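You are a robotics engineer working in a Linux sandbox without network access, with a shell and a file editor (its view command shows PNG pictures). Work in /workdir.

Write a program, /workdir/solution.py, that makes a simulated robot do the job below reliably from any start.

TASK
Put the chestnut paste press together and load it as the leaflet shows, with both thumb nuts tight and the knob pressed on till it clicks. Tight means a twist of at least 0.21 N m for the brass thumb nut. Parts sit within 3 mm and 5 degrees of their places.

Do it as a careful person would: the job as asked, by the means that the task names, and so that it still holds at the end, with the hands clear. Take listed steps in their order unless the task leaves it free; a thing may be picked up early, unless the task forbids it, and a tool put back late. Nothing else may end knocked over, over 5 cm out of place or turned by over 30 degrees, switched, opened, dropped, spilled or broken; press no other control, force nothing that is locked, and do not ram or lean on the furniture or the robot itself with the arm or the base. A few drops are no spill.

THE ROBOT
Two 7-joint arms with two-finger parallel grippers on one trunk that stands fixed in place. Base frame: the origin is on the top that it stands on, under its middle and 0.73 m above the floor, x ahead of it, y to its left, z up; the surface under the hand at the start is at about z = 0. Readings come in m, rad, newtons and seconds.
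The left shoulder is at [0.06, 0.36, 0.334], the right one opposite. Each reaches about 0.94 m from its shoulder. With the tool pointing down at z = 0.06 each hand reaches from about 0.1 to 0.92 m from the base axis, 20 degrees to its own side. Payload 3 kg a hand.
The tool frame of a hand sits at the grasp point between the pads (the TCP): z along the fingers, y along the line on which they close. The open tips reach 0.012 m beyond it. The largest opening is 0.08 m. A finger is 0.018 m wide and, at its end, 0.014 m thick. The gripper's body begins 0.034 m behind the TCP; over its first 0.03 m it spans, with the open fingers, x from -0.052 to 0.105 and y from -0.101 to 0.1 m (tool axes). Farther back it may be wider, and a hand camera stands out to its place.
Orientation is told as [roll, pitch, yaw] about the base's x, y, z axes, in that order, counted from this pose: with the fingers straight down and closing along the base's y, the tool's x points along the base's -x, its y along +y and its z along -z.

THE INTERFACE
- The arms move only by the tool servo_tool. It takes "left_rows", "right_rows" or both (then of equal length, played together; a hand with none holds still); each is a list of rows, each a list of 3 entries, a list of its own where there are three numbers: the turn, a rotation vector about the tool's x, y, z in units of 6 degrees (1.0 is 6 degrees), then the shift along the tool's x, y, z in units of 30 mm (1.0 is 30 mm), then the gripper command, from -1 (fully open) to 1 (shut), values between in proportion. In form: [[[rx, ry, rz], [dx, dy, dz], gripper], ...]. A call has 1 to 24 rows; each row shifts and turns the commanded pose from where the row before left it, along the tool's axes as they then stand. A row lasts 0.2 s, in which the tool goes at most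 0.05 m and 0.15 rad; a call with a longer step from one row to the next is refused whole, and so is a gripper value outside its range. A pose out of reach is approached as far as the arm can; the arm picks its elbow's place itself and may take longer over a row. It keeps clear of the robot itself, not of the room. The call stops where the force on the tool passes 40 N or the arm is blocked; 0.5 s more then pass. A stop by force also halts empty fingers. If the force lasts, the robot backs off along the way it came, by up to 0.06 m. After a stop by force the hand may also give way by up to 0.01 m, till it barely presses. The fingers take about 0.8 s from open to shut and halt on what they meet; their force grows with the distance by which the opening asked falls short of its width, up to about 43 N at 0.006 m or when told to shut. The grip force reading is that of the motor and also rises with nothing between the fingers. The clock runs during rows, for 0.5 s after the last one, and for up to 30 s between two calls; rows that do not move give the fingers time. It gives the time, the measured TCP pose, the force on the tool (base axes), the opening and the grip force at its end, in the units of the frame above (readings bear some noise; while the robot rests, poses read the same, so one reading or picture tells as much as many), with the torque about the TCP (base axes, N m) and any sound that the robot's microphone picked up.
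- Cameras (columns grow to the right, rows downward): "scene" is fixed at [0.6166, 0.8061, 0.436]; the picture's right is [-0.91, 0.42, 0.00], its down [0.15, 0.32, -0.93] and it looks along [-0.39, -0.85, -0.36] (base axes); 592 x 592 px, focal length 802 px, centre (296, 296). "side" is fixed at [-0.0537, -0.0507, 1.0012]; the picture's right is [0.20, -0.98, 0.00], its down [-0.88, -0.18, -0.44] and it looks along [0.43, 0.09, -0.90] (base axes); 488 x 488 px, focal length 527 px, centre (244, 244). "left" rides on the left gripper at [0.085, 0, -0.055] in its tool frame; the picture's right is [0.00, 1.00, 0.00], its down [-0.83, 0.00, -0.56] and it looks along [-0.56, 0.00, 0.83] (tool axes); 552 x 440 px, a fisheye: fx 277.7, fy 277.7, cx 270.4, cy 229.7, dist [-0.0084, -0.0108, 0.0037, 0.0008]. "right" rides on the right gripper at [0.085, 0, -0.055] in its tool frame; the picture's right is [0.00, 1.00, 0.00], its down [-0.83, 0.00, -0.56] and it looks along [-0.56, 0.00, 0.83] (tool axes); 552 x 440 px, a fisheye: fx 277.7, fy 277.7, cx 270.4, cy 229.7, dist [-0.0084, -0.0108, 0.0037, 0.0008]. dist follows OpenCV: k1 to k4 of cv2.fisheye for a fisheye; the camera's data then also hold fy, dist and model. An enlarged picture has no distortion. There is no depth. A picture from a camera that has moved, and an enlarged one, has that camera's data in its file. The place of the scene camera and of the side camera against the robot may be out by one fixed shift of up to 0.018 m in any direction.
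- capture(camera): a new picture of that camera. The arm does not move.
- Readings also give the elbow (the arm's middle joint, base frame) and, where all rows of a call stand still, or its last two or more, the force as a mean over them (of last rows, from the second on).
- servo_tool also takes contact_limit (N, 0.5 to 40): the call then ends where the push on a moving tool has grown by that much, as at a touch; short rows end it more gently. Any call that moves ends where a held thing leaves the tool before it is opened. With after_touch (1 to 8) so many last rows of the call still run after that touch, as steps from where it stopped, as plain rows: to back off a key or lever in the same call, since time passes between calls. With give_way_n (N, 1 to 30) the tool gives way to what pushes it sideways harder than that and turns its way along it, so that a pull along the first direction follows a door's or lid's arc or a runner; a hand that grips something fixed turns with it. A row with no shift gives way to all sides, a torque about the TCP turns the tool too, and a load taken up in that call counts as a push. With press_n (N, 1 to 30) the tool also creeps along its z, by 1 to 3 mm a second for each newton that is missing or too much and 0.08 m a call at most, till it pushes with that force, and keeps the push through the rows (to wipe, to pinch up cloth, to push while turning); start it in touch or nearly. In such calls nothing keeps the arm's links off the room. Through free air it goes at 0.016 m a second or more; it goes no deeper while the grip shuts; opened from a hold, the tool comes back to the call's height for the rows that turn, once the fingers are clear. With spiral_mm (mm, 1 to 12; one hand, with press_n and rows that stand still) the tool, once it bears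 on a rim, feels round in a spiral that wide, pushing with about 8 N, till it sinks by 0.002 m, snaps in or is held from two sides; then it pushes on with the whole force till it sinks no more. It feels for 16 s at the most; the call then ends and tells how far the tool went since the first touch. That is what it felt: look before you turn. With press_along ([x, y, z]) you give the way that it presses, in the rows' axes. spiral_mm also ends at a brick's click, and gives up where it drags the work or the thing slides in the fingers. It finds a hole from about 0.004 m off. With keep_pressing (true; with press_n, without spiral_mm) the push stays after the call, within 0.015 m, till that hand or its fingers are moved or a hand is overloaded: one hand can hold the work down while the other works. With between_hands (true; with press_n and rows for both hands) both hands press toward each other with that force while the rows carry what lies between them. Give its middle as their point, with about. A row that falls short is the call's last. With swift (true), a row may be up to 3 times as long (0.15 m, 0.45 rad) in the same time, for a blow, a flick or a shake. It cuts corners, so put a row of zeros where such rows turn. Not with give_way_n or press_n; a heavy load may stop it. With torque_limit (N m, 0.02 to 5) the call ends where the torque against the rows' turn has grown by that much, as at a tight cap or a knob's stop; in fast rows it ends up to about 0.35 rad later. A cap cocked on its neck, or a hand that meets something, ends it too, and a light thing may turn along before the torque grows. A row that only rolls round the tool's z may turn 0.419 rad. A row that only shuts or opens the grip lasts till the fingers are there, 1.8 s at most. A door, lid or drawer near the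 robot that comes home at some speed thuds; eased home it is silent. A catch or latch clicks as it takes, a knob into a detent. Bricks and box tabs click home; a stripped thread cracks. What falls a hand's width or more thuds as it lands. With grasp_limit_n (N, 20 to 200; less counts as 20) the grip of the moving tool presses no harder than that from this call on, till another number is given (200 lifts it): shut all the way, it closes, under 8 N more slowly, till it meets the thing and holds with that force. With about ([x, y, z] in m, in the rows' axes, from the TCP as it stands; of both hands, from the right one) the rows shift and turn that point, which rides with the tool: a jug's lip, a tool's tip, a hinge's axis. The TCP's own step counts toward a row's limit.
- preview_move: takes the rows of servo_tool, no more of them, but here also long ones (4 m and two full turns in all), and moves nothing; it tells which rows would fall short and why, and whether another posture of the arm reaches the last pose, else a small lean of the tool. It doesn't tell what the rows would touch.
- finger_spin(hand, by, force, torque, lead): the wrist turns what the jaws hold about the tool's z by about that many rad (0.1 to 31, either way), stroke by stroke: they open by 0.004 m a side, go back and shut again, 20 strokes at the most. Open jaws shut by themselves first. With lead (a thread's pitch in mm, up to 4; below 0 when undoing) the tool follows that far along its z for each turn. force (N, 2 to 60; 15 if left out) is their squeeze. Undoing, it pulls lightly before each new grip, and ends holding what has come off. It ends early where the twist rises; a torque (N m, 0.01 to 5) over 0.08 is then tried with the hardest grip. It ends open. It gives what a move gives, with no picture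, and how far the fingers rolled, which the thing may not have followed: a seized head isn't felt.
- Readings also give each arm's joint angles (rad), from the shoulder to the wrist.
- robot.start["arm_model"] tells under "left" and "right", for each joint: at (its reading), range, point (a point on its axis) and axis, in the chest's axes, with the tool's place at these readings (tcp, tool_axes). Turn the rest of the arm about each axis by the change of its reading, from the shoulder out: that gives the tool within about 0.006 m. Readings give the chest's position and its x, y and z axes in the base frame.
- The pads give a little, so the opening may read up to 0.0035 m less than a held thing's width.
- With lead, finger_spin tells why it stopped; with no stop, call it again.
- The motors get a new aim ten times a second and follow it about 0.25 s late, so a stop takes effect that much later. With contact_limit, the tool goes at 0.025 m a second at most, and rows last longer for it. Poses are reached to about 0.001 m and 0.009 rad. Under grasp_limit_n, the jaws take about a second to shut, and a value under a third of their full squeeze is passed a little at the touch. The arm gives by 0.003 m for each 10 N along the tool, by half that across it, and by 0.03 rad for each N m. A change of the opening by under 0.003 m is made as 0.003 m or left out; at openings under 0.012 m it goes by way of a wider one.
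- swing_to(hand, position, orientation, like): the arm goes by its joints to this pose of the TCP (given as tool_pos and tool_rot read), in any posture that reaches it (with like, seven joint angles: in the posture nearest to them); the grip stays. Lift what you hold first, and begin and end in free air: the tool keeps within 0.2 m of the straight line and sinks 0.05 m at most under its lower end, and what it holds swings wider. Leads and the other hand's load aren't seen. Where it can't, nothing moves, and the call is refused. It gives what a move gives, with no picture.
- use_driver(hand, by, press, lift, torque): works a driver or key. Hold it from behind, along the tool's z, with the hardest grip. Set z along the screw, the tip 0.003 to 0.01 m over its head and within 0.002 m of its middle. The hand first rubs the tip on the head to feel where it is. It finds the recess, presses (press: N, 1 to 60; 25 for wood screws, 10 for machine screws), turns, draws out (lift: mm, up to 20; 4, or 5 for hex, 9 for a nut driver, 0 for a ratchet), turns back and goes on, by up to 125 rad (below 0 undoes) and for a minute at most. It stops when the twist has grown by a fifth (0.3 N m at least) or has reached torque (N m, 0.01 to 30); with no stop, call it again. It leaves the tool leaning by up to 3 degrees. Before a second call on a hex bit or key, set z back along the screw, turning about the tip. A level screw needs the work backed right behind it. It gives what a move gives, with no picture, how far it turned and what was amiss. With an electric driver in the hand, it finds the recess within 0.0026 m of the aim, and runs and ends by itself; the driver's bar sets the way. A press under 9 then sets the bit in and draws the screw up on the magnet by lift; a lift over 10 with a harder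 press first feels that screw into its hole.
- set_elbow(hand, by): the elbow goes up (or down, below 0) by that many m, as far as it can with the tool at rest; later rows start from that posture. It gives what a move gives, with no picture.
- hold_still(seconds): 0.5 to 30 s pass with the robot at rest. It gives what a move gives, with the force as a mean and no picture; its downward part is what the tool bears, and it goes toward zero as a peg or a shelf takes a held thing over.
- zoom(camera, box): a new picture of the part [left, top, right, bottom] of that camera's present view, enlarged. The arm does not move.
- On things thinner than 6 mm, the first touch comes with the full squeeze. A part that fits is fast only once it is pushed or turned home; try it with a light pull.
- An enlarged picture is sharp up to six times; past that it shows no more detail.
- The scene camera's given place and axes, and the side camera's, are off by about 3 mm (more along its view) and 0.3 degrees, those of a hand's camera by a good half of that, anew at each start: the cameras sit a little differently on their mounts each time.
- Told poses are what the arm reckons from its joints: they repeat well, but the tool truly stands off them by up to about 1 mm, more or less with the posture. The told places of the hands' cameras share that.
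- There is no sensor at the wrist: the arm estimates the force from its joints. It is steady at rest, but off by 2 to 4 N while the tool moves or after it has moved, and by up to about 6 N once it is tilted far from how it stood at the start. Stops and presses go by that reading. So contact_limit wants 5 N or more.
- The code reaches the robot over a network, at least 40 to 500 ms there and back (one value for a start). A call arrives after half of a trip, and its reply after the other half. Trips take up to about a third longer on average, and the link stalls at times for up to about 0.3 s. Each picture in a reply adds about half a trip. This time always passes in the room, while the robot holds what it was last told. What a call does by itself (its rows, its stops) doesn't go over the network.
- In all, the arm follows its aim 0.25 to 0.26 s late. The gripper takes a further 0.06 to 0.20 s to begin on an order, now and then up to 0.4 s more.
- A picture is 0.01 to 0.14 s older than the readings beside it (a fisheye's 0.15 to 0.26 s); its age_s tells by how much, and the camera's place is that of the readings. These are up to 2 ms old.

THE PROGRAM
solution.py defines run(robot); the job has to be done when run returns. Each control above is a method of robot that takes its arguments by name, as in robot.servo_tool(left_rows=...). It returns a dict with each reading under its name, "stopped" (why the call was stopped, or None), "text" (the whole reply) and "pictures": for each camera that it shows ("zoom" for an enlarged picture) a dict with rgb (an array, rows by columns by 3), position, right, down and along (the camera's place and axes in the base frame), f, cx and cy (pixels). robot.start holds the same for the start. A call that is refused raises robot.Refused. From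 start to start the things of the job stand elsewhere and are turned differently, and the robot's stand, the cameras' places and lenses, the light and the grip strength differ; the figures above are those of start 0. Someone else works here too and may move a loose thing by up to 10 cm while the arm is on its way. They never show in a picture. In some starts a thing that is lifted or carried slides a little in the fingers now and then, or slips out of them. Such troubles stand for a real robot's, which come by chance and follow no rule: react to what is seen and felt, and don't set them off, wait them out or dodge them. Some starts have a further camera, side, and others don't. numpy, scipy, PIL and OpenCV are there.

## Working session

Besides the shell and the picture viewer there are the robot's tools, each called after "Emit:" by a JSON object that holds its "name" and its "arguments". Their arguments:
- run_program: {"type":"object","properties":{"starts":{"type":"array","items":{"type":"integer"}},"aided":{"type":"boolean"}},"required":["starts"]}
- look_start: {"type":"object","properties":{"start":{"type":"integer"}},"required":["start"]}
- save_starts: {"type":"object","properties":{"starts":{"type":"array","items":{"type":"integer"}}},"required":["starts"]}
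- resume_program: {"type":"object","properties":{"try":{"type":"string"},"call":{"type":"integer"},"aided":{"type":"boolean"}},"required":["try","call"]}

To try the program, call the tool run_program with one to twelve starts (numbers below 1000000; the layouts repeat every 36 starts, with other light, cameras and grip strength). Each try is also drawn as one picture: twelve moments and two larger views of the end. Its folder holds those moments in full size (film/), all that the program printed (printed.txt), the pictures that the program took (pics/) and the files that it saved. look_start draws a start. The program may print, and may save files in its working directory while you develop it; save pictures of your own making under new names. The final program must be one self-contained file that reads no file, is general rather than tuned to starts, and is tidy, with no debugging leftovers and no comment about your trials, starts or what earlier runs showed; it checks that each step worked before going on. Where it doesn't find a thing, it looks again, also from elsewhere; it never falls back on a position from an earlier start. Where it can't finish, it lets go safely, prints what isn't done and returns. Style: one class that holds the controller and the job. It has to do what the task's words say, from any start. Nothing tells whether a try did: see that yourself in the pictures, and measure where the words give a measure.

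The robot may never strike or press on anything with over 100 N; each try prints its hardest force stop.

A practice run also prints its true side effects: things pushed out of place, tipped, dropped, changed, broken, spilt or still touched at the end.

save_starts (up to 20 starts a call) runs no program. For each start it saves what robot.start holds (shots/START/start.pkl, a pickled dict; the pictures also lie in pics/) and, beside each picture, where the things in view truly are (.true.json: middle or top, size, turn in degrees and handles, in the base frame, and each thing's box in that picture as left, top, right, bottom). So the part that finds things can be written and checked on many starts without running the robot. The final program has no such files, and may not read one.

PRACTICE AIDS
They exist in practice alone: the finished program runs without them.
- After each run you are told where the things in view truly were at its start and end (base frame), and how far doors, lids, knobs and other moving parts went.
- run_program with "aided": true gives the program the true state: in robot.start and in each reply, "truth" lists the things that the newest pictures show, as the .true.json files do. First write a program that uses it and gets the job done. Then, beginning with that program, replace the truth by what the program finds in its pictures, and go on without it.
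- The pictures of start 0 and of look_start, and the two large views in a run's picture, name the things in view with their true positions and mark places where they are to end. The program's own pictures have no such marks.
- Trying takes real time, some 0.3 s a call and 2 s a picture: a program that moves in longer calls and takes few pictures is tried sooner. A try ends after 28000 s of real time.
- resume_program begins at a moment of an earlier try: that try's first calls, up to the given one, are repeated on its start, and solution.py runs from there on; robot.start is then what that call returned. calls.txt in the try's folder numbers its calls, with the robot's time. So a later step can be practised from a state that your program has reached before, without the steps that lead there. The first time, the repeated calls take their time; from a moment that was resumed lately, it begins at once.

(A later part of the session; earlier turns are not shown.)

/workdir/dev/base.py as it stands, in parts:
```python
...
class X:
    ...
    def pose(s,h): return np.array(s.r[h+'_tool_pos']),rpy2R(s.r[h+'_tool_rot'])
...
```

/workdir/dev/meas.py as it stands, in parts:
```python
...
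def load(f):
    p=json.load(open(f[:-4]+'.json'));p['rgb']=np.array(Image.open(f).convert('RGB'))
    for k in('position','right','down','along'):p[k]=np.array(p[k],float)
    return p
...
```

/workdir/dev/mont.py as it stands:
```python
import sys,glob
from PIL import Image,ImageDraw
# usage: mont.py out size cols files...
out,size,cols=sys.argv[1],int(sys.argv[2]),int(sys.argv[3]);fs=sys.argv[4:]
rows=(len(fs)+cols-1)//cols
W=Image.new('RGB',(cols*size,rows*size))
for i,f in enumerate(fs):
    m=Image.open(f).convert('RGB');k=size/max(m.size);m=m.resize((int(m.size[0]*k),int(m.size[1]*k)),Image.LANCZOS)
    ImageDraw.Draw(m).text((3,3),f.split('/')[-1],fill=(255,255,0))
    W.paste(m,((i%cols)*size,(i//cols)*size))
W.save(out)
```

View /workdir/pics/s0_fish.png

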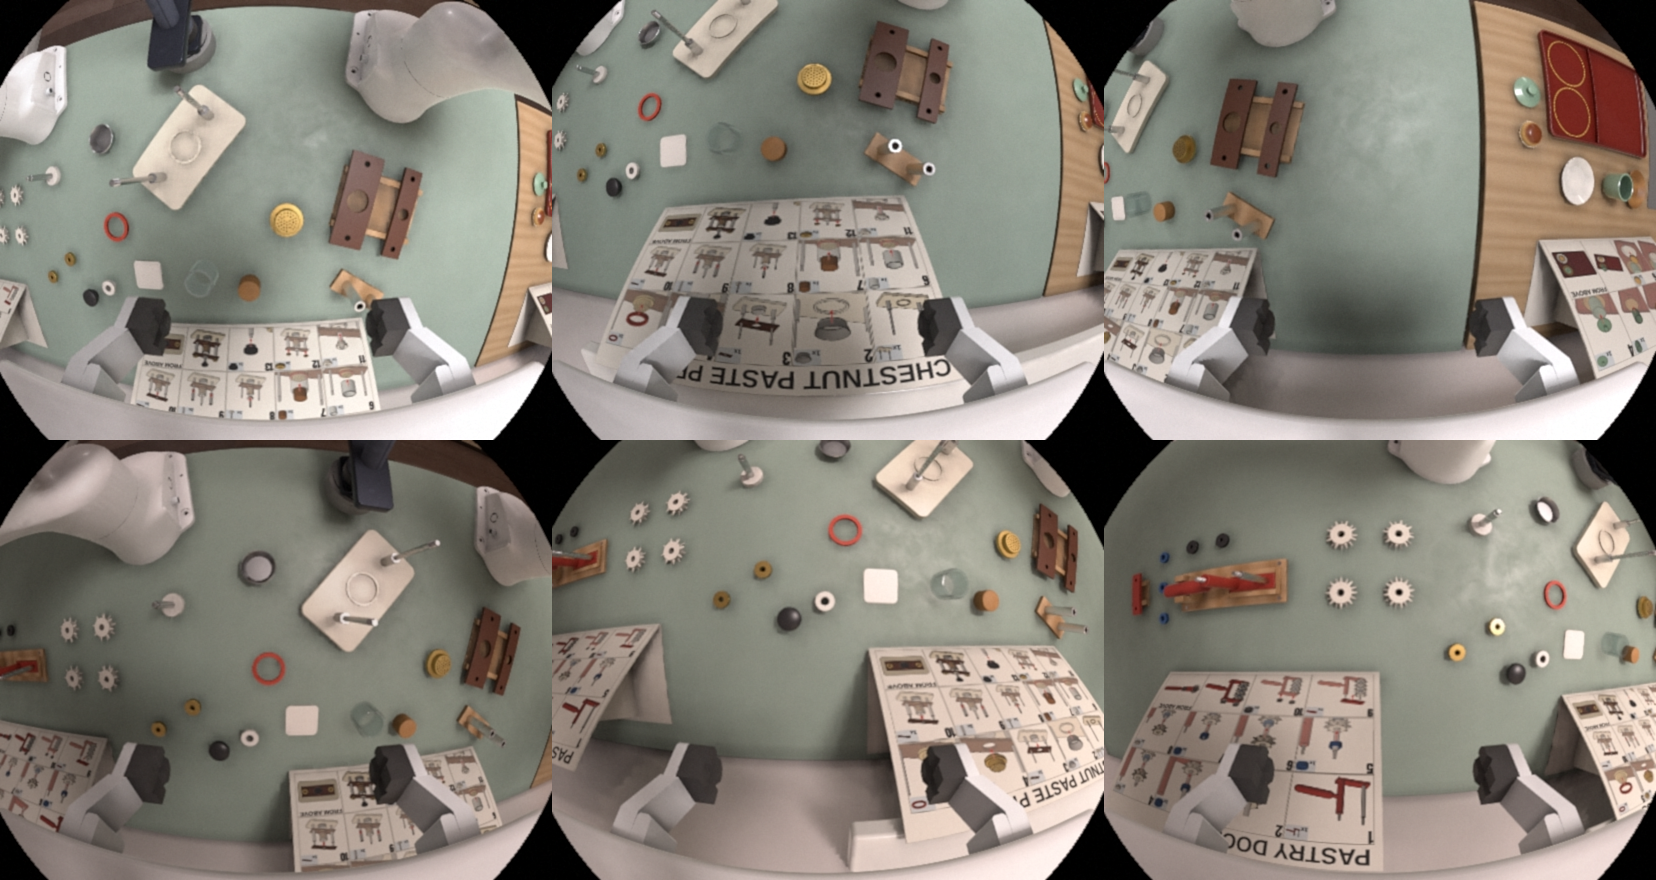

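```bash
cd /workdir; python3 - <<'E'
import json,glob,numpy as np
for s in range(20):
    T={}
    for f in glob.glob(f'shots/{s}/pics/*.true.json'):
        for t in json.load(open(f))['things']: T[(t['name'],tuple(t['centre']))]=t
    o=[]
    for t in T.values():
        if t['name'] in('press base','press leaflet','barrel shelf','top bar'): o.append(f"{t['name'].split()[1]} {t['centre'][:2]} {t['yaw']}")
    names={t['name'] for t in T.values()}-{'press base','catch cup','barrel shelf','perforated die','red seal ring','clear barrel','chestnut paste roll','piston','long sleeve','top bar','guide bush','brass thumb nut','round knob','press leaflet'}
    print(s,len(T),sorted(o),names)
E
cat dev/m1.py dev/m2.py | head -80
```

```text
0 16 ['bar [0.289, 0.365] -13.0', 'base [0.181, 0.006] 140.0', 'leaflet [0.595, 0.109] -88.0', 'shelf [0.269, 0.281] -13.0'] set()
1 16 ['bar [0.207, 0.268] 33.0', 'base [0.165, 0.045] 1.0', 'leaflet [0.576, 0.14] -90.0', 'shelf [0.253, 0.195] 33.0'] set()
2 16 ['bar [0.273, 0.337] 0.0', 'base [0.334, 0.104] 24.0', 'leaflet [0.597, 0.126] -89.0', 'shelf [0.273, 0.251] 0.0'] set()
3 16 ['bar [0.199, 0.552] 24.0', 'base [0.307, 0.286] -90.0', 'shelf [0.234, 0.473] 24.0'] {'paste board'}
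4 16 ['bar [0.224, 0.274] 8.0', 'base [0.35, -0.002] 124.0', 'leaflet [0.59, 0.007] -88.0', 'shelf [0.236, 0.189] 8.0'] set()
5 16 ['bar [0.209, 0.153] 22.0', 'base [0.309, -0.114] -88.0', 'leaflet [0.582, -0.076] -87.0', 'shelf [0.242, 0.073] 22.0'] set()
6 16 ['bar [0.218, 0.568] -7.0', 'base [0.285, 0.318] 3.0', 'leaflet [0.571, 0.37] -90.0', 'shelf [0.208, 0.483] -7.0'] set()
7 16 ['bar [0.279, 0.35] -20.0', 'base [0.294, 0.07] 107.0', 'leaflet [0.578, 0.104] -92.0', 'shelf [0.25, 0.269] -20.0'] set()
8 16 ['bar [0.254, 0.43] 26.0', 'base [0.281, 0.182] 15.0', 'leaflet [0.577, 0.205] -90.0', 'shelf [0.292, 0.352] 26.0'] set()
9 16 ['bar [0.312, 0.46] -7.0', 'base [0.314, 0.192] 51.0', 'leaflet [0.597, 0.221] -90.0', 'shelf [0.301, 0.375] -7.0'] set()
10 16 ['bar [0.282, 0.473] -13.0', 'base [0.298, 0.2] -81.0', 'leaflet [0.58, 0.223] -87.0', 'shelf [0.263, 0.389] -13.0'] set()
11 16 ['bar [0.214, 0.634] -1.0', 'base [0.27, 0.413] 168.0', 'shelf [0.211, 0.548] -1.0'] {'peg block'}
12 16 ['bar [0.24, 0.455] 14.0', 'base [0.319, 0.141] 4.0', 'leaflet [0.583, 0.154] -90.0', 'shelf [0.261, 0.372] 14.0'] set()
13 16 ['bar [0.241, 0.553] -18.0', 'base [0.306, 0.28] -90.0', 'leaflet [0.594, 0.297] -88.0', 'shelf [0.215, 0.472] -18.0'] set()
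14 16 ['bar [0.225, 0.18] -15.0', 'base [0.242, -0.09] -87.0', 'leaflet [0.53, 0.096] -93.0', 'shelf [0.202, 0.098] -15.0'] set()
15 16 ['bar [0.219, 0.254] 20.0', 'base [0.396, -0.047] -92.0', 'leaflet [0.571, -0.069] -90.0', 'shelf [0.248, 0.173] 20.0'] set()
16 16 ['bar [0.281, 0.431] -4.0', 'base [0.293, 0.149] -92.0', 'shelf [0.275, 0.346] -4.0'] {'peg block'}
17 16 ['bar [0.235, 0.252] 4.0', 'base [0.306, -0.02] -90.0', 'leaflet [0.602, -0.096] -90.0', 'shelf [0.242, 0.167] 4.0'] set()
18 16 ['bar [0.286, 0.566] 5.0', 'base [0.342, 0.324] 1.0', 'shelf [0.293, 0.48] 5.0'] {'paste board'}
19 16 ['bar [0.251, 0.317] -5.0', 'base [0.277, 0.014] -91.0', 'leaflet [0.59, 0.069] -88.0', 'shelf [0.244, 0.232] -5.0'] set()
from meas import *
a=lambda n:load(f'/workdir/runs/005_start0/pics/{n:03d}_zoom.png');b=lambda n:load(f'/workdir/runs/003_start0/pics/{n:03d}_zoom.png')
ims=[]
def go(name,fn,par,fixed,views,c):
    print(name,end=' ');r,im=fitdims(L(fn),par,[k for k in par if k not in fixed],[(v,c,0) for v in views]);ims.extend(im)
go('die',lambda p:[(0,0),(p.rs,0),(p.rs,p.z1),(p.rf,p.z1),(p.rf,p.z2-.5),(p.rf-.5,p.z2),(p.rb,p.z2),(p.rb,p.z3),(p.rt,p.h),(0,p.h)],dict(rs=16.5,z1=8,rf=27,z2=15,rb=20,z3=27.5,rt=18.5,h=30),['h'],[a(2),a(31)],[.302,.167,0])
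go('barrel',lambda p:[(p.ri,0),(p.ro,0),(p.ro,p.h),(p.ri,p.h)],dict(ri=20.5,ro=24.5,h=50),[],[a(3),a(21)],[.398,.026,0])
go('piston',lambda p:[(0,0),(p.r,0),(p.r,p.z1-.8),(p.r-.8,p.z1),(p.rr,p.z1),(p.rr,p.z2-.8),(p.rr-.8,p.z2),(p.rt,p.z2),(p.rt,p.h-1),(p.rt-1,p.h),(0,p.h)],dict(r=19.5,z1=12,rr=6,z2=76,rt=4,h=85),[],[a(4),a(49),a(50)],[.206,-.3,0])
go('cup',lambda p:[(0,0),(p.r0,0),(p.r0,p.z1),(p.r1,p.h),(p.r2,p.h),(p.r3,p.z2),(0,p.z2)],dict(r0=23,z1=8,r1=27,h=21,r2=25.5,r3=21.5,z2=2),[],[a(5),a(44)],[.152,-.158,0])
sheet(ims,'/workdir/pics/a.png')
ims=[]
go('bush',lambda p:[(p.ri,0),(p.r0,0),(p.r0,p.z1),(p.r,p.z1),(p.r,p.h-.6),(p.r-.6,p.h),(p.ri+.6,p.h),(p.ri,p.h-.6)],dict(ri=6.6,r0=10,z1=10,r=15,h=18),[],[a(6),b(10)],[.433,-.175,0])
go('knob',lambda p:[(0,0),(p.r0,0),(p.r0,p.z1),(p.r,p.z1),(p.r,p.z2),(0,25)],dict(r0=13,z1=12,r=19,z2=21),[],[a(6),b(8)],[.461,-.23,0])
go('nut',lambda p:[(p.ri,0),(p.r0,0),(p.r0,p.z1),(p.r,p.z1),(p.r,p.h-.6),(p.r-.6,p.h),(p.ri+.8,p.h),(p.ri,p.h-.8)],dict(ri=4.2,r0=8,z1=4,r=13.8,h=14),['h'],[a(6),b(6)],[.38,-.273,0])
go('ring',lambda p:[(p.ri,0),(p.r,0),(p.r,p.h-.6),(p.r-.6,p.h),(p.ri+.8,p.h),(p.ri,p.h-.8)],dict(ri=20.5,r=27,h=7),[],[b(13)],[.314,-.142,0])
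go('paste',lambda p:[(0,0),(p.r,0),(p.r,p.h),(0,p.h)],dict(r=18.5,h=34.5),[],[a(8),a(26)],[.417,.106,0])
go('sleeve',lambda p:[(p.ri,0),(p.r,0),(p.r,p.h-.6),(p.r-.6,p.h),(p.ri+.8,p.h),(p.ri,p.h-.8)],dict(ri=4.7,r=9,h=82),[],[a(9),a(63),a(64)],[.446,.323,0.012])
sheet(ims,'/workdir/pics/b.png',500,4)
from meas import *
a=lambda n:load(f'/workdir/runs/005_start0/pics/{n:03d}_zoom.png')
ims=[]
def base(p,cam):
    p=type('P',(),p)
    post=[(0,p.t),(p.rs,p.t),(p.rs,p.zs-.6),(p.rs-.6,p.zs),(p.rp,p.zs),(p.rp,p.zt),(p.rp,p.h-1.2),(p.rp-1.2,p.h),(0,p.h)]
    ring=[(p.ri,p.t),(p.ro,p.t),(p.ro,p.zr),(p.ri,p.zr)]
    parts=[lathe_pts(post,cam,(p.d,0),36),lathe_pts(post,cam,(-p.d,0),36),lathe_pts(ring,cam),box_pts(p.a,p.b,[p.t-.4,.4],12)]
    ins=lambda Q:lathe_in(post,Q,(p.d,0))|lathe_in(post,Q,(-p.d,0))|lathe_in(ring,Q)|((abs(Q[...,0])<p.a-.2)&(abs(Q[...,1])<p.b-.2)&(Q[...,2]<p.t-.6))
    return np.vstack([q[0] for q in parts]),np.vstack([q[1] for q in parts]),ins
par=dict(t=12,rs=7.5,zs=56,rp=4,zt=160,h=178,ri=23,ro=27,zr=17,d=62,a=95,b=55)
r,im=fitdims(base,par,[k for k in par if k not in('h',)],[(a(n),[.181,.006,0],140) for n in(12,14,36)]);ims+=im
def plate(p,cam):
    p=type('P',(),p)
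    hs=[(p.d,p.r),(-p.d,p.r),(0,p.rc)]
    parts=[lathe_pts([(r,p.t),(r,0)],cam,(x,0),48) for x,r in hs]+[box_pts(p.a,p.b,[0,p.t])]
    def ins(Q):
        m=(abs(Q[...,0])<p.a-.2)&(abs(Q[...,1])<p.b-.2)&(Q[...,2]<p.t-.2)&(Q[...,2]>.2)
        for x,r in hs:m&=np.hypot(Q[...,0]-x,Q[...,1])>r+.2
        return m
    return np.vstack([q[0] for q in parts]),np.vstack([q[1] for q in parts]),ins
par=dict(d=62,r=4.8,rc=17,t=8,a=78,b=28)
r,im=fitdims(plate,par,[k for k in par if k!='a'],[(a(n),[.269,.281,.015],-13) for n in(10,11,57)]);ims+=im[2:]
par=dict(d=62,r=4.8,rc=10.5,t=10,a=78,b=17)
r,im=fitdims(plate,par,[k for k in par if k!='a'],[(a(n),[.289,.365,.015],-13) for n in(10,11,59)]);ims+=im[1:]
sheet(ims,'/workdir/pics/a.png',520)
```

```bash
cd /workdir; python3 dev/mont.py pics/a.png 700 2 runs/002_start0/pics/00[1-4]_zoom.png
```

```text
(no output)
```

View /workdir/pics/a.png

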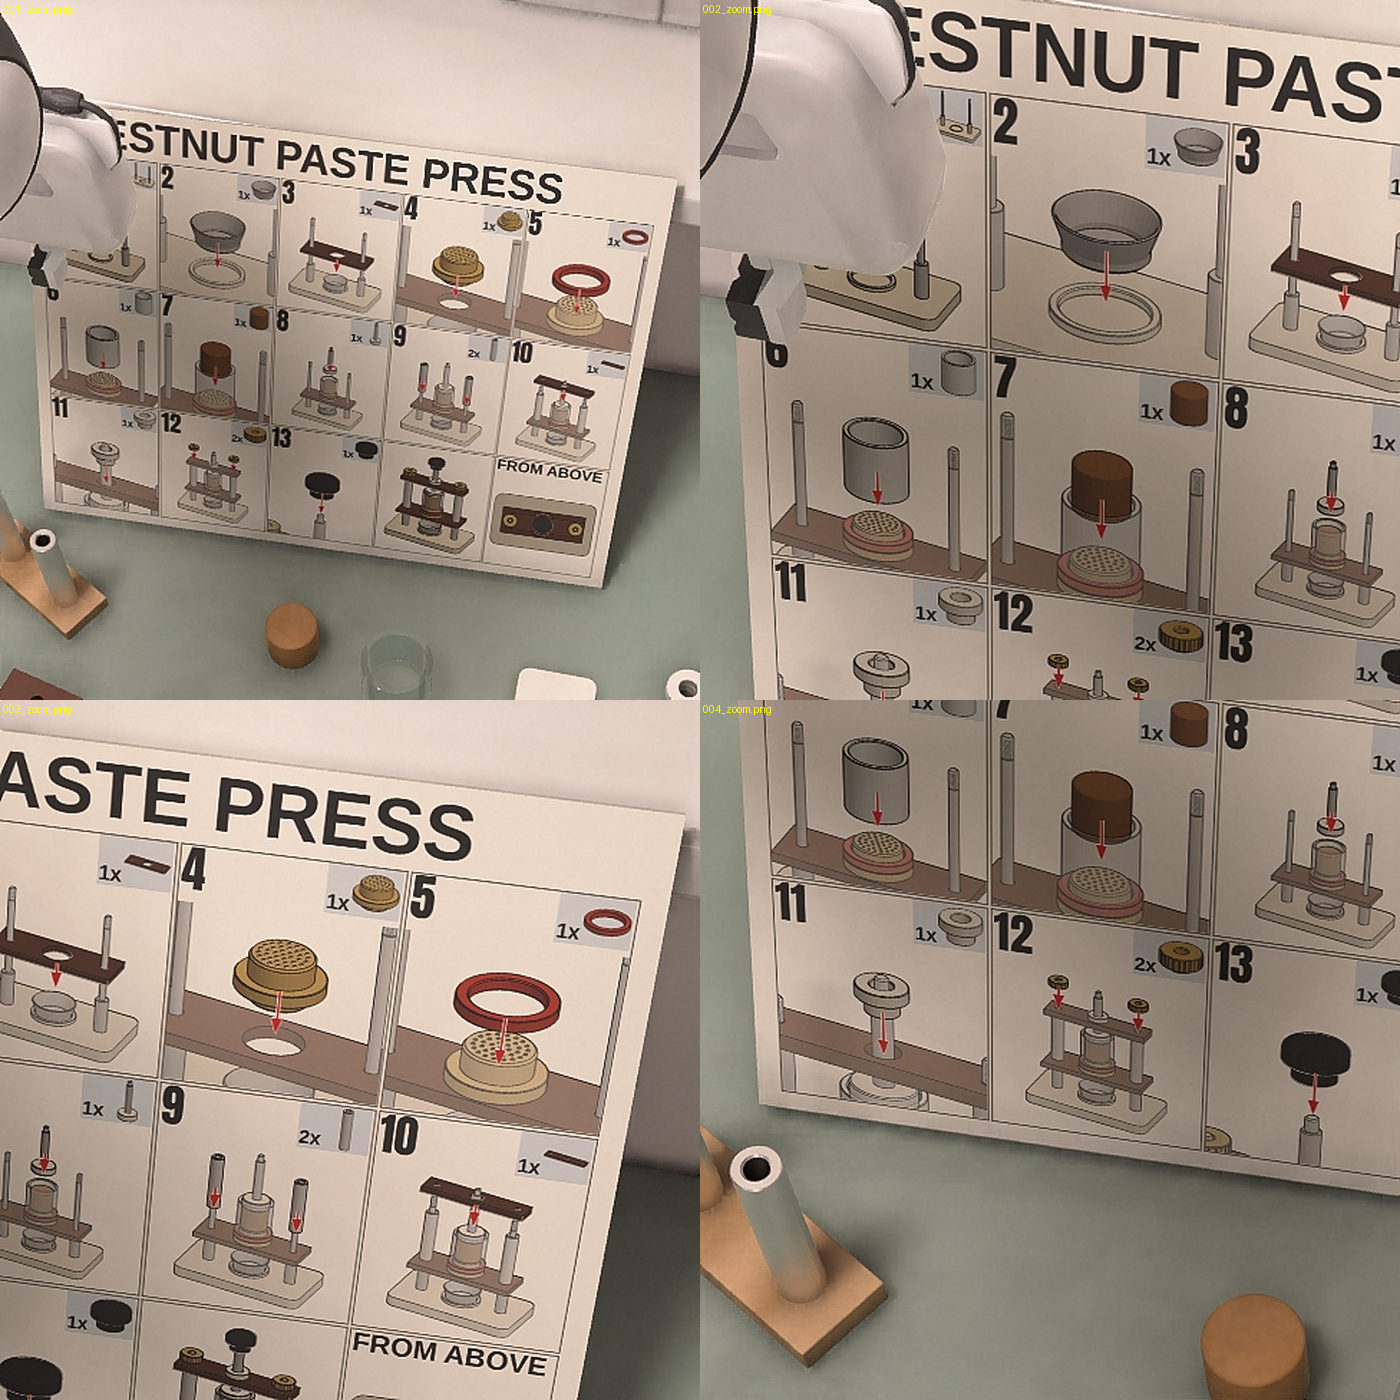

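```bash
mkdir -p /workdir/src; cd /workdir/src
cat > a_geom.py <<'E'
"""Assembles and loads the chestnut paste press, in the order of its leaflet.

Lengths are in millimetres and angles in radians; a pose is a 4 x 4 matrix in the base frame.
"""
from types import SimpleNamespace as Record

import cv2
import numpy as np
from scipy.spatial.transform import Rotation

DEG = np.pi / 180


# ----------------------------------------------------------------------------------------------
# Poses
# ----------------------------------------------------------------------------------------------

def spin(axis, angle):
    """Rotation matrices about the x (0), y (1) or z (2) axis."""
    angle = np.asarray(angle, float)
    out = np.zeros(angle.shape + (3, 3))
    i, j = (axis + 1) % 3, (axis + 2) % 3
    out[..., axis, axis] = 1
    out[..., i, i] = out[..., j, j] = np.cos(angle)
    out[..., j, i] = np.sin(angle)
    out[..., i, j] = -np.sin(angle)
    return out


def frame(position=(0, 0, 0), rotation=np.eye(3)):
    out = np.eye(4)
    out[:3, :3], out[:3, 3] = rotation, position
    return out


def upright(position, yaw=0.0):
    return frame(position, spin(2, yaw))


def shifted(pose, shift):
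    return frame(pose[:3, 3] + shift, pose[:3, :3])


def raised(pose, height):
    return shifted(pose, (0, 0, height))


def apply(pose, points):
    return np.asarray(points) @ pose[:3, :3].T + pose[:3, 3]


def inverse(pose):
    return np.linalg.inv(pose)


def yaw_of(pose):
    return np.arctan2(pose[1, 0] - pose[0, 1], pose[0, 0] + pose[1, 1])


def lean_of(pose):
    return np.arccos(np.clip(pose[2, 2], -1, 1))


def turn_between(start, goal):
    """The rotation vector from one pose to another, in the first one's axes."""
    return Rotation.from_matrix(start[:3, :3].T @ goal[:3, :3]).as_rotvec()


def turned(vector):
    return Rotation.from_rotvec(vector).as_matrix()


def norm(vectors):
    return np.linalg.norm(vectors, axis=-1)


def unit(vectors):
    return vectors / (norm(vectors)[..., None] + 1e-12)


FINGERS_DOWN = np.diag([-1.0, 1.0, -1.0])


def tool_axes(yaw, tilt=0.0):
    """The tool turned about the vertical and tilted about the line on which its jaws close."""
    return spin(2, yaw) @ spin(1, tilt) @ FINGERS_DOWN


E
cat > b_kin.py <<'E'
# ----------------------------------------------------------------------------------------------
# The robot's arms and hands
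# ----------------------------------------------------------------------------------------------

SIDES = {"left": -1, "right": 1}
JOINT_LOW = np.array([-2.862, -1.728, -2.862, 0.105, -2.862, -0.576, -3.648])
JOINT_HIGH = np.array([2.862, 1.728, 2.862, 3.037, 2.862, 3.124, 2.077])
UPPER_ARM, FOREARM, HAND_LINK = np.array([[82.5, 0, 316], [-82.5, 0, 384], [-88, 0, 207]])
PARKED = np.array([-1.0, -0.5, 0, 2.3, 0, 1.34, 0])
FINGER_TIP = 12

# The hand without its fingers, as boxes in the tool frame: (x from, to, y from, to, z from, to).
HAND_BOXES = [(-22, 22, -101, 101, -50, -33), (-31, 31, -101, 101, -105, -50),
              (-52, -27, -16, 16, -86, -44), (66, 105, -14, 14, -74, -35),
              (25, 85, -13, 13, -102, -60), (-44, 44, -22, 22, -190, -103),
              (-35, 35, -92, 50, -190, -103)]


def shoulder(hand):
    return np.array([60.0, -360.0 * SIDES[hand], 334.0])


def forward(hand, joints):
    """The tool's pose and the places of the elbow and the wrist."""
    side = SIDES[hand]
    upper = spin(2, side * joints[0]) @ spin(1, joints[1]) @ spin(2, side * joints[2])
    lower = upper @ spin(1, joints[3])
    last = lower @ spin(2, side * joints[4]) @ spin(1, joints[5])
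    elbow = shoulder(hand) + upper @ UPPER_ARM
    wrist = elbow + lower @ FOREARM
    return frame(wrist + last @ HAND_LINK, last @ spin(2, side * joints[6])), elbow, wrist


def postures(hand, pose):
    """All joint angles that reach a pose, for a fine sweep of the last joint."""
    side = SIDES[hand]
    q7 = np.linspace(JOINT_LOW[6], JOINT_HIGH[6], 120)
    last = pose[:3, :3] @ spin(2, -side * q7)
    reach = pose[:3, 3] - last @ HAND_LINK - shoulder(hand)
    local = np.einsum("nij,ni->nj", last, reach)
    a, b = norm(UPPER_ARM), norm(FOREARM)
    crook = np.arctan2(UPPER_ARM[0], UPPER_ARM[2]) - np.arctan2(FOREARM[0], FOREARM[2])
    with np.errstate(invalid="ignore"):
        q4 = np.arccos((norm(reach) ** 2 - a * a - b * b) / (2 * a * b)) + crook
        span = spin(1, -q4) @ UPPER_ARM + FOREARM
        spread = np.arccos(span[:, 2] / np.hypot(local[:, 0], local[:, 2]))
    found = []
    for q6 in np.arctan2(-local[:, 0], local[:, 2]) + np.array([spread, -spread]):
        fifth = last @ spin(1, -q6)
        seen = np.einsum("nij,ni->nj", fifth, reach) * span[:, :1]
        q5 = -np.arctan2(seen[:, 1], seen[:, 0])
        upper = fifth @ spin(2, -q5) @ spin(1, -q4)
        for k in (1, -1):
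            found.append(np.c_[side * np.arctan2(k * upper[:, 1, 2], k * upper[:, 0, 2]),
                               k * np.arccos(np.clip(upper[:, 2, 2], -1, 1)),
                               side * np.arctan2(k * upper[:, 2, 1], -k * upper[:, 2, 0]), q4,
                               side * q5, (q6 - JOINT_LOW[5]) % (2 * np.pi) + JOINT_LOW[5], q7])
    found = np.vstack(found)
    return found[((found > JOINT_LOW + 0.03) & (found < JOINT_HIGH - 0.03)).all(1)]


def easiest_posture(hand, pose, near=None):
    """The least strained joint angles for a pose, and their strain (infinite if there are none)."""
    found = postures(hand, pose)
    found = found[(abs(found[:, 2]) < 1.2) & (abs(found[:, 4]) < 1.6) & (found[:, 3] > 0.65)]
    if near is not None:
        found = found[abs(found - near).max(1) < 1.2]
    if not len(found):
        return None, np.inf
    room = np.minimum(found - JOINT_LOW, JOINT_HIGH - found)
    strain = (3 * np.exp(-room / 0.15).sum(1) + 2 * found[:, 2] ** 2 + 0.5 * found[:, 4] ** 2
              + 3 * np.exp((0.65 - found[:, 3]) / 0.15))
    return found[strain.argmin()], strain.min()


def box_skin(box, spacing=6):
    """Points on the surface of a box."""
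    ticks = [np.linspace(low, high, int((high - low) / spacing) + 2)
             for low, high in zip(box[::2], box[1::2])]
    grid = np.stack(np.meshgrid(*ticks), -1).reshape(-1, 3)
    return grid[((grid == box[::2]) | (grid == box[1::2])).any(1)]


def finger_boxes(opening):
    gap = opening / 2
    one = [(-9, 9, gap, gap + 14, -6, FINGER_TIP), (-11, 11, gap + 2, gap + 20, -16, -6),
           (-11, 11, gap + 2, gap + 26, -34, -16)]
    return one + [(x0, x1, -y1, -y0, z0, z1) for x0, x1, y0, y1, z0, z1 in one]


HAND_SKIN = np.vstack([box_skin(box) for box in HAND_BOXES])


def hand_skin(opening):
    return np.vstack([HAND_SKIN] + [box_skin(box, 4) for box in finger_boxes(opening)])


E
cd /workdir; python3 - <<'E'
import time
exec(open('src/a_geom.py').read()+open('src/b_kin.py').read())
print(HAND_SKIN.shape,hand_skin(50).shape)
T=frame((400,100,50),tool_axes(.5,.2))
t=time.time()
for i in range(100): q,s=easiest_posture('left',T)
print((time.time()-t)/100,q,s,forward('left',q)[0]-T)
for tilt in (0,15,30,-15,-30):
  for z in (20,160,320):
    print(tilt,z,[ (r,round(easiest_posture('right',frame((60+r,-360,z),tool_axes(0,tilt*DEG)))[1],1)) for r in (150,180,210,240,270,300,330,400,600,700,750,780,800,830,860)].__repr__().replace('np.float64','').replace('(','').replace(')',''))
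E
```

```text
(5884, 3) (6836, 3)
0.0003899645805358887 [0.61075652 0.3106147  0.0344768  2.53808665 0.43962695 0.41212583
 0.72994118] 0.2115710137770405 [[ 2.22044605e-16 -1.11022302e-16  1.66533454e-16  0.00000000e+00]
 [-5.55111512e-17 -1.11022302e-16 -2.35922393e-16  5.68434189e-14]
 [-1.38777878e-16 -2.37343750e-16 -1.11022302e-16  5.68434189e-14]
 [ 0.00000000e+00  0.00000000e+00  0.00000000e+00  0.00000000e+00]]
0 20 [150, inf, 180, inf, 210, inf, 240, 4.8, 270, 2.3, 300, 1.6, 330, 1.1, 400, 0.3, 600, 0.0, 700, 0.0, 750, 0.1, 780, 0.6, 800, inf, 830, inf, 860, inf]
0 160 [150, inf, 180, inf, 210, inf, 240, inf, 270, inf, 300, 3.5, 330, 1.6, 400, 0.4, 600, 0.0, 700, 0.0, 750, 0.1, 780, 0.3, 800, 1.8, 830, inf, 860, inf]
0 320 [150, inf, 180, 3.6, 210, 2.3, 240, 1.6, 270, 1.0, 300, 0.7, 330, 0.4, 400, 0.1, 600, 0.0, 700, 0.0, 750, 0.2, 780, inf, 800, inf, 830, inf, 860, inf]
15 20 [150, inf, 180, inf, 210, 3.7, 240, 2.2, 270, 1.3, 300, 0.7, 330, 0.4, 400, 0.1, 600, 0.0, 700, 0.1, 750, inf, 780, inf, 800, inf, 830, inf, 860, inf]
15 160 [150, inf, 180, inf, 210, inf, 240, 3.9, 270, 1.6, 300, 0.9, 330, 0.5, 400, 2.5, 600, 0.0, 700, 0.1, 750, inf, 780, inf, 800, inf, 830, inf, 860, inf]
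15 320 [150, 1.8, 180, 1.3, 210, 0.9, 240, 0.6, 270, 0.4, 300, 0.2, 330, 0.1, 400, 0.0, 600, 0.0, 700, 0.5, 750, inf, 780, inf, 800, inf, 830, inf, 860, inf]
30 20 [150, 4.9, 180, 2.3, 210, 1.3, 240, 0.7, 270, 0.4, 300, 0.2, 330, 0.1, 400, 0.0, 600, 0.0, 700, inf, 750, inf, 780, inf, 800, inf, 830, inf, 860, inf]
30 160 [150, inf, 180, 4.3, 210, 1.6, 240, 0.9, 270, 0.5, 300, 0.3, 330, 0.3, 400, 0.0, 600, 0.0, 700, inf, 750, inf, 780, inf, 800, inf, 830, inf, 860, inf]
30 320 [150, 0.9, 180, 0.6, 210, 0.4, 240, 0.2, 270, 0.1, 300, 0.1, 330, 0.0, 400, 0.0, 600, 0.0, 700, inf, 750, inf, 780, inf, 800, inf, 830, inf, 860, inf]
-15 20 [150, inf, 180, inf, 210, inf, 240, inf, 270, inf, 300, inf, 330, 3.7, 400, 1.2, 600, 0.1, 700, 0.0, 750, 0.0, 780, 0.1, 800, 0.2, 830, 0.9, 860, inf]
-15 160 [150, inf, 180, inf, 210, inf, 240, inf, 270, inf, 300, inf, 330, 5.0, 400, 1.1, 600, 0.0, 700, 0.0, 750, 0.0, 780, 0.0, 800, 0.1, 830, 0.3, 860, inf]
-15 320 [150, inf, 180, inf, 210, inf, 240, inf, 270, 3.4, 300, 2.1, 330, 1.4, 400, 0.4, 600, 0.1, 700, 0.0, 750, 0.0, 780, 0.1, 800, 0.1, 830, 1.3, 860, inf]
-30 20 [150, inf, 180, inf, 210, inf, 240, inf, 270, inf, 300, inf, 330, inf, 400, inf, 600, 0.6, 700, 0.2, 750, 0.1, 780, 0.1, 800, 0.1, 830, 0.2, 860, 0.8]
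-30 160 [150, inf, 180, inf, 210, inf, 240, inf, 270, inf, 300, inf, 330, inf, 400, 2.9, 600, 0.1, 700, 0.0, 750, 0.0, 780, 0.0, 800, 0.0, 830, 0.0, 860, 0.2]
-30 320 [150, inf, 180, inf, 210, inf, 240, inf, 270, inf, 300, inf, 330, 4.4, 400, 1.4, 600, 0.4, 700, 0.0, 750, 0.0, 780, 0.0, 800, 0.0, 830, 0.1, 860, 0.2]
```

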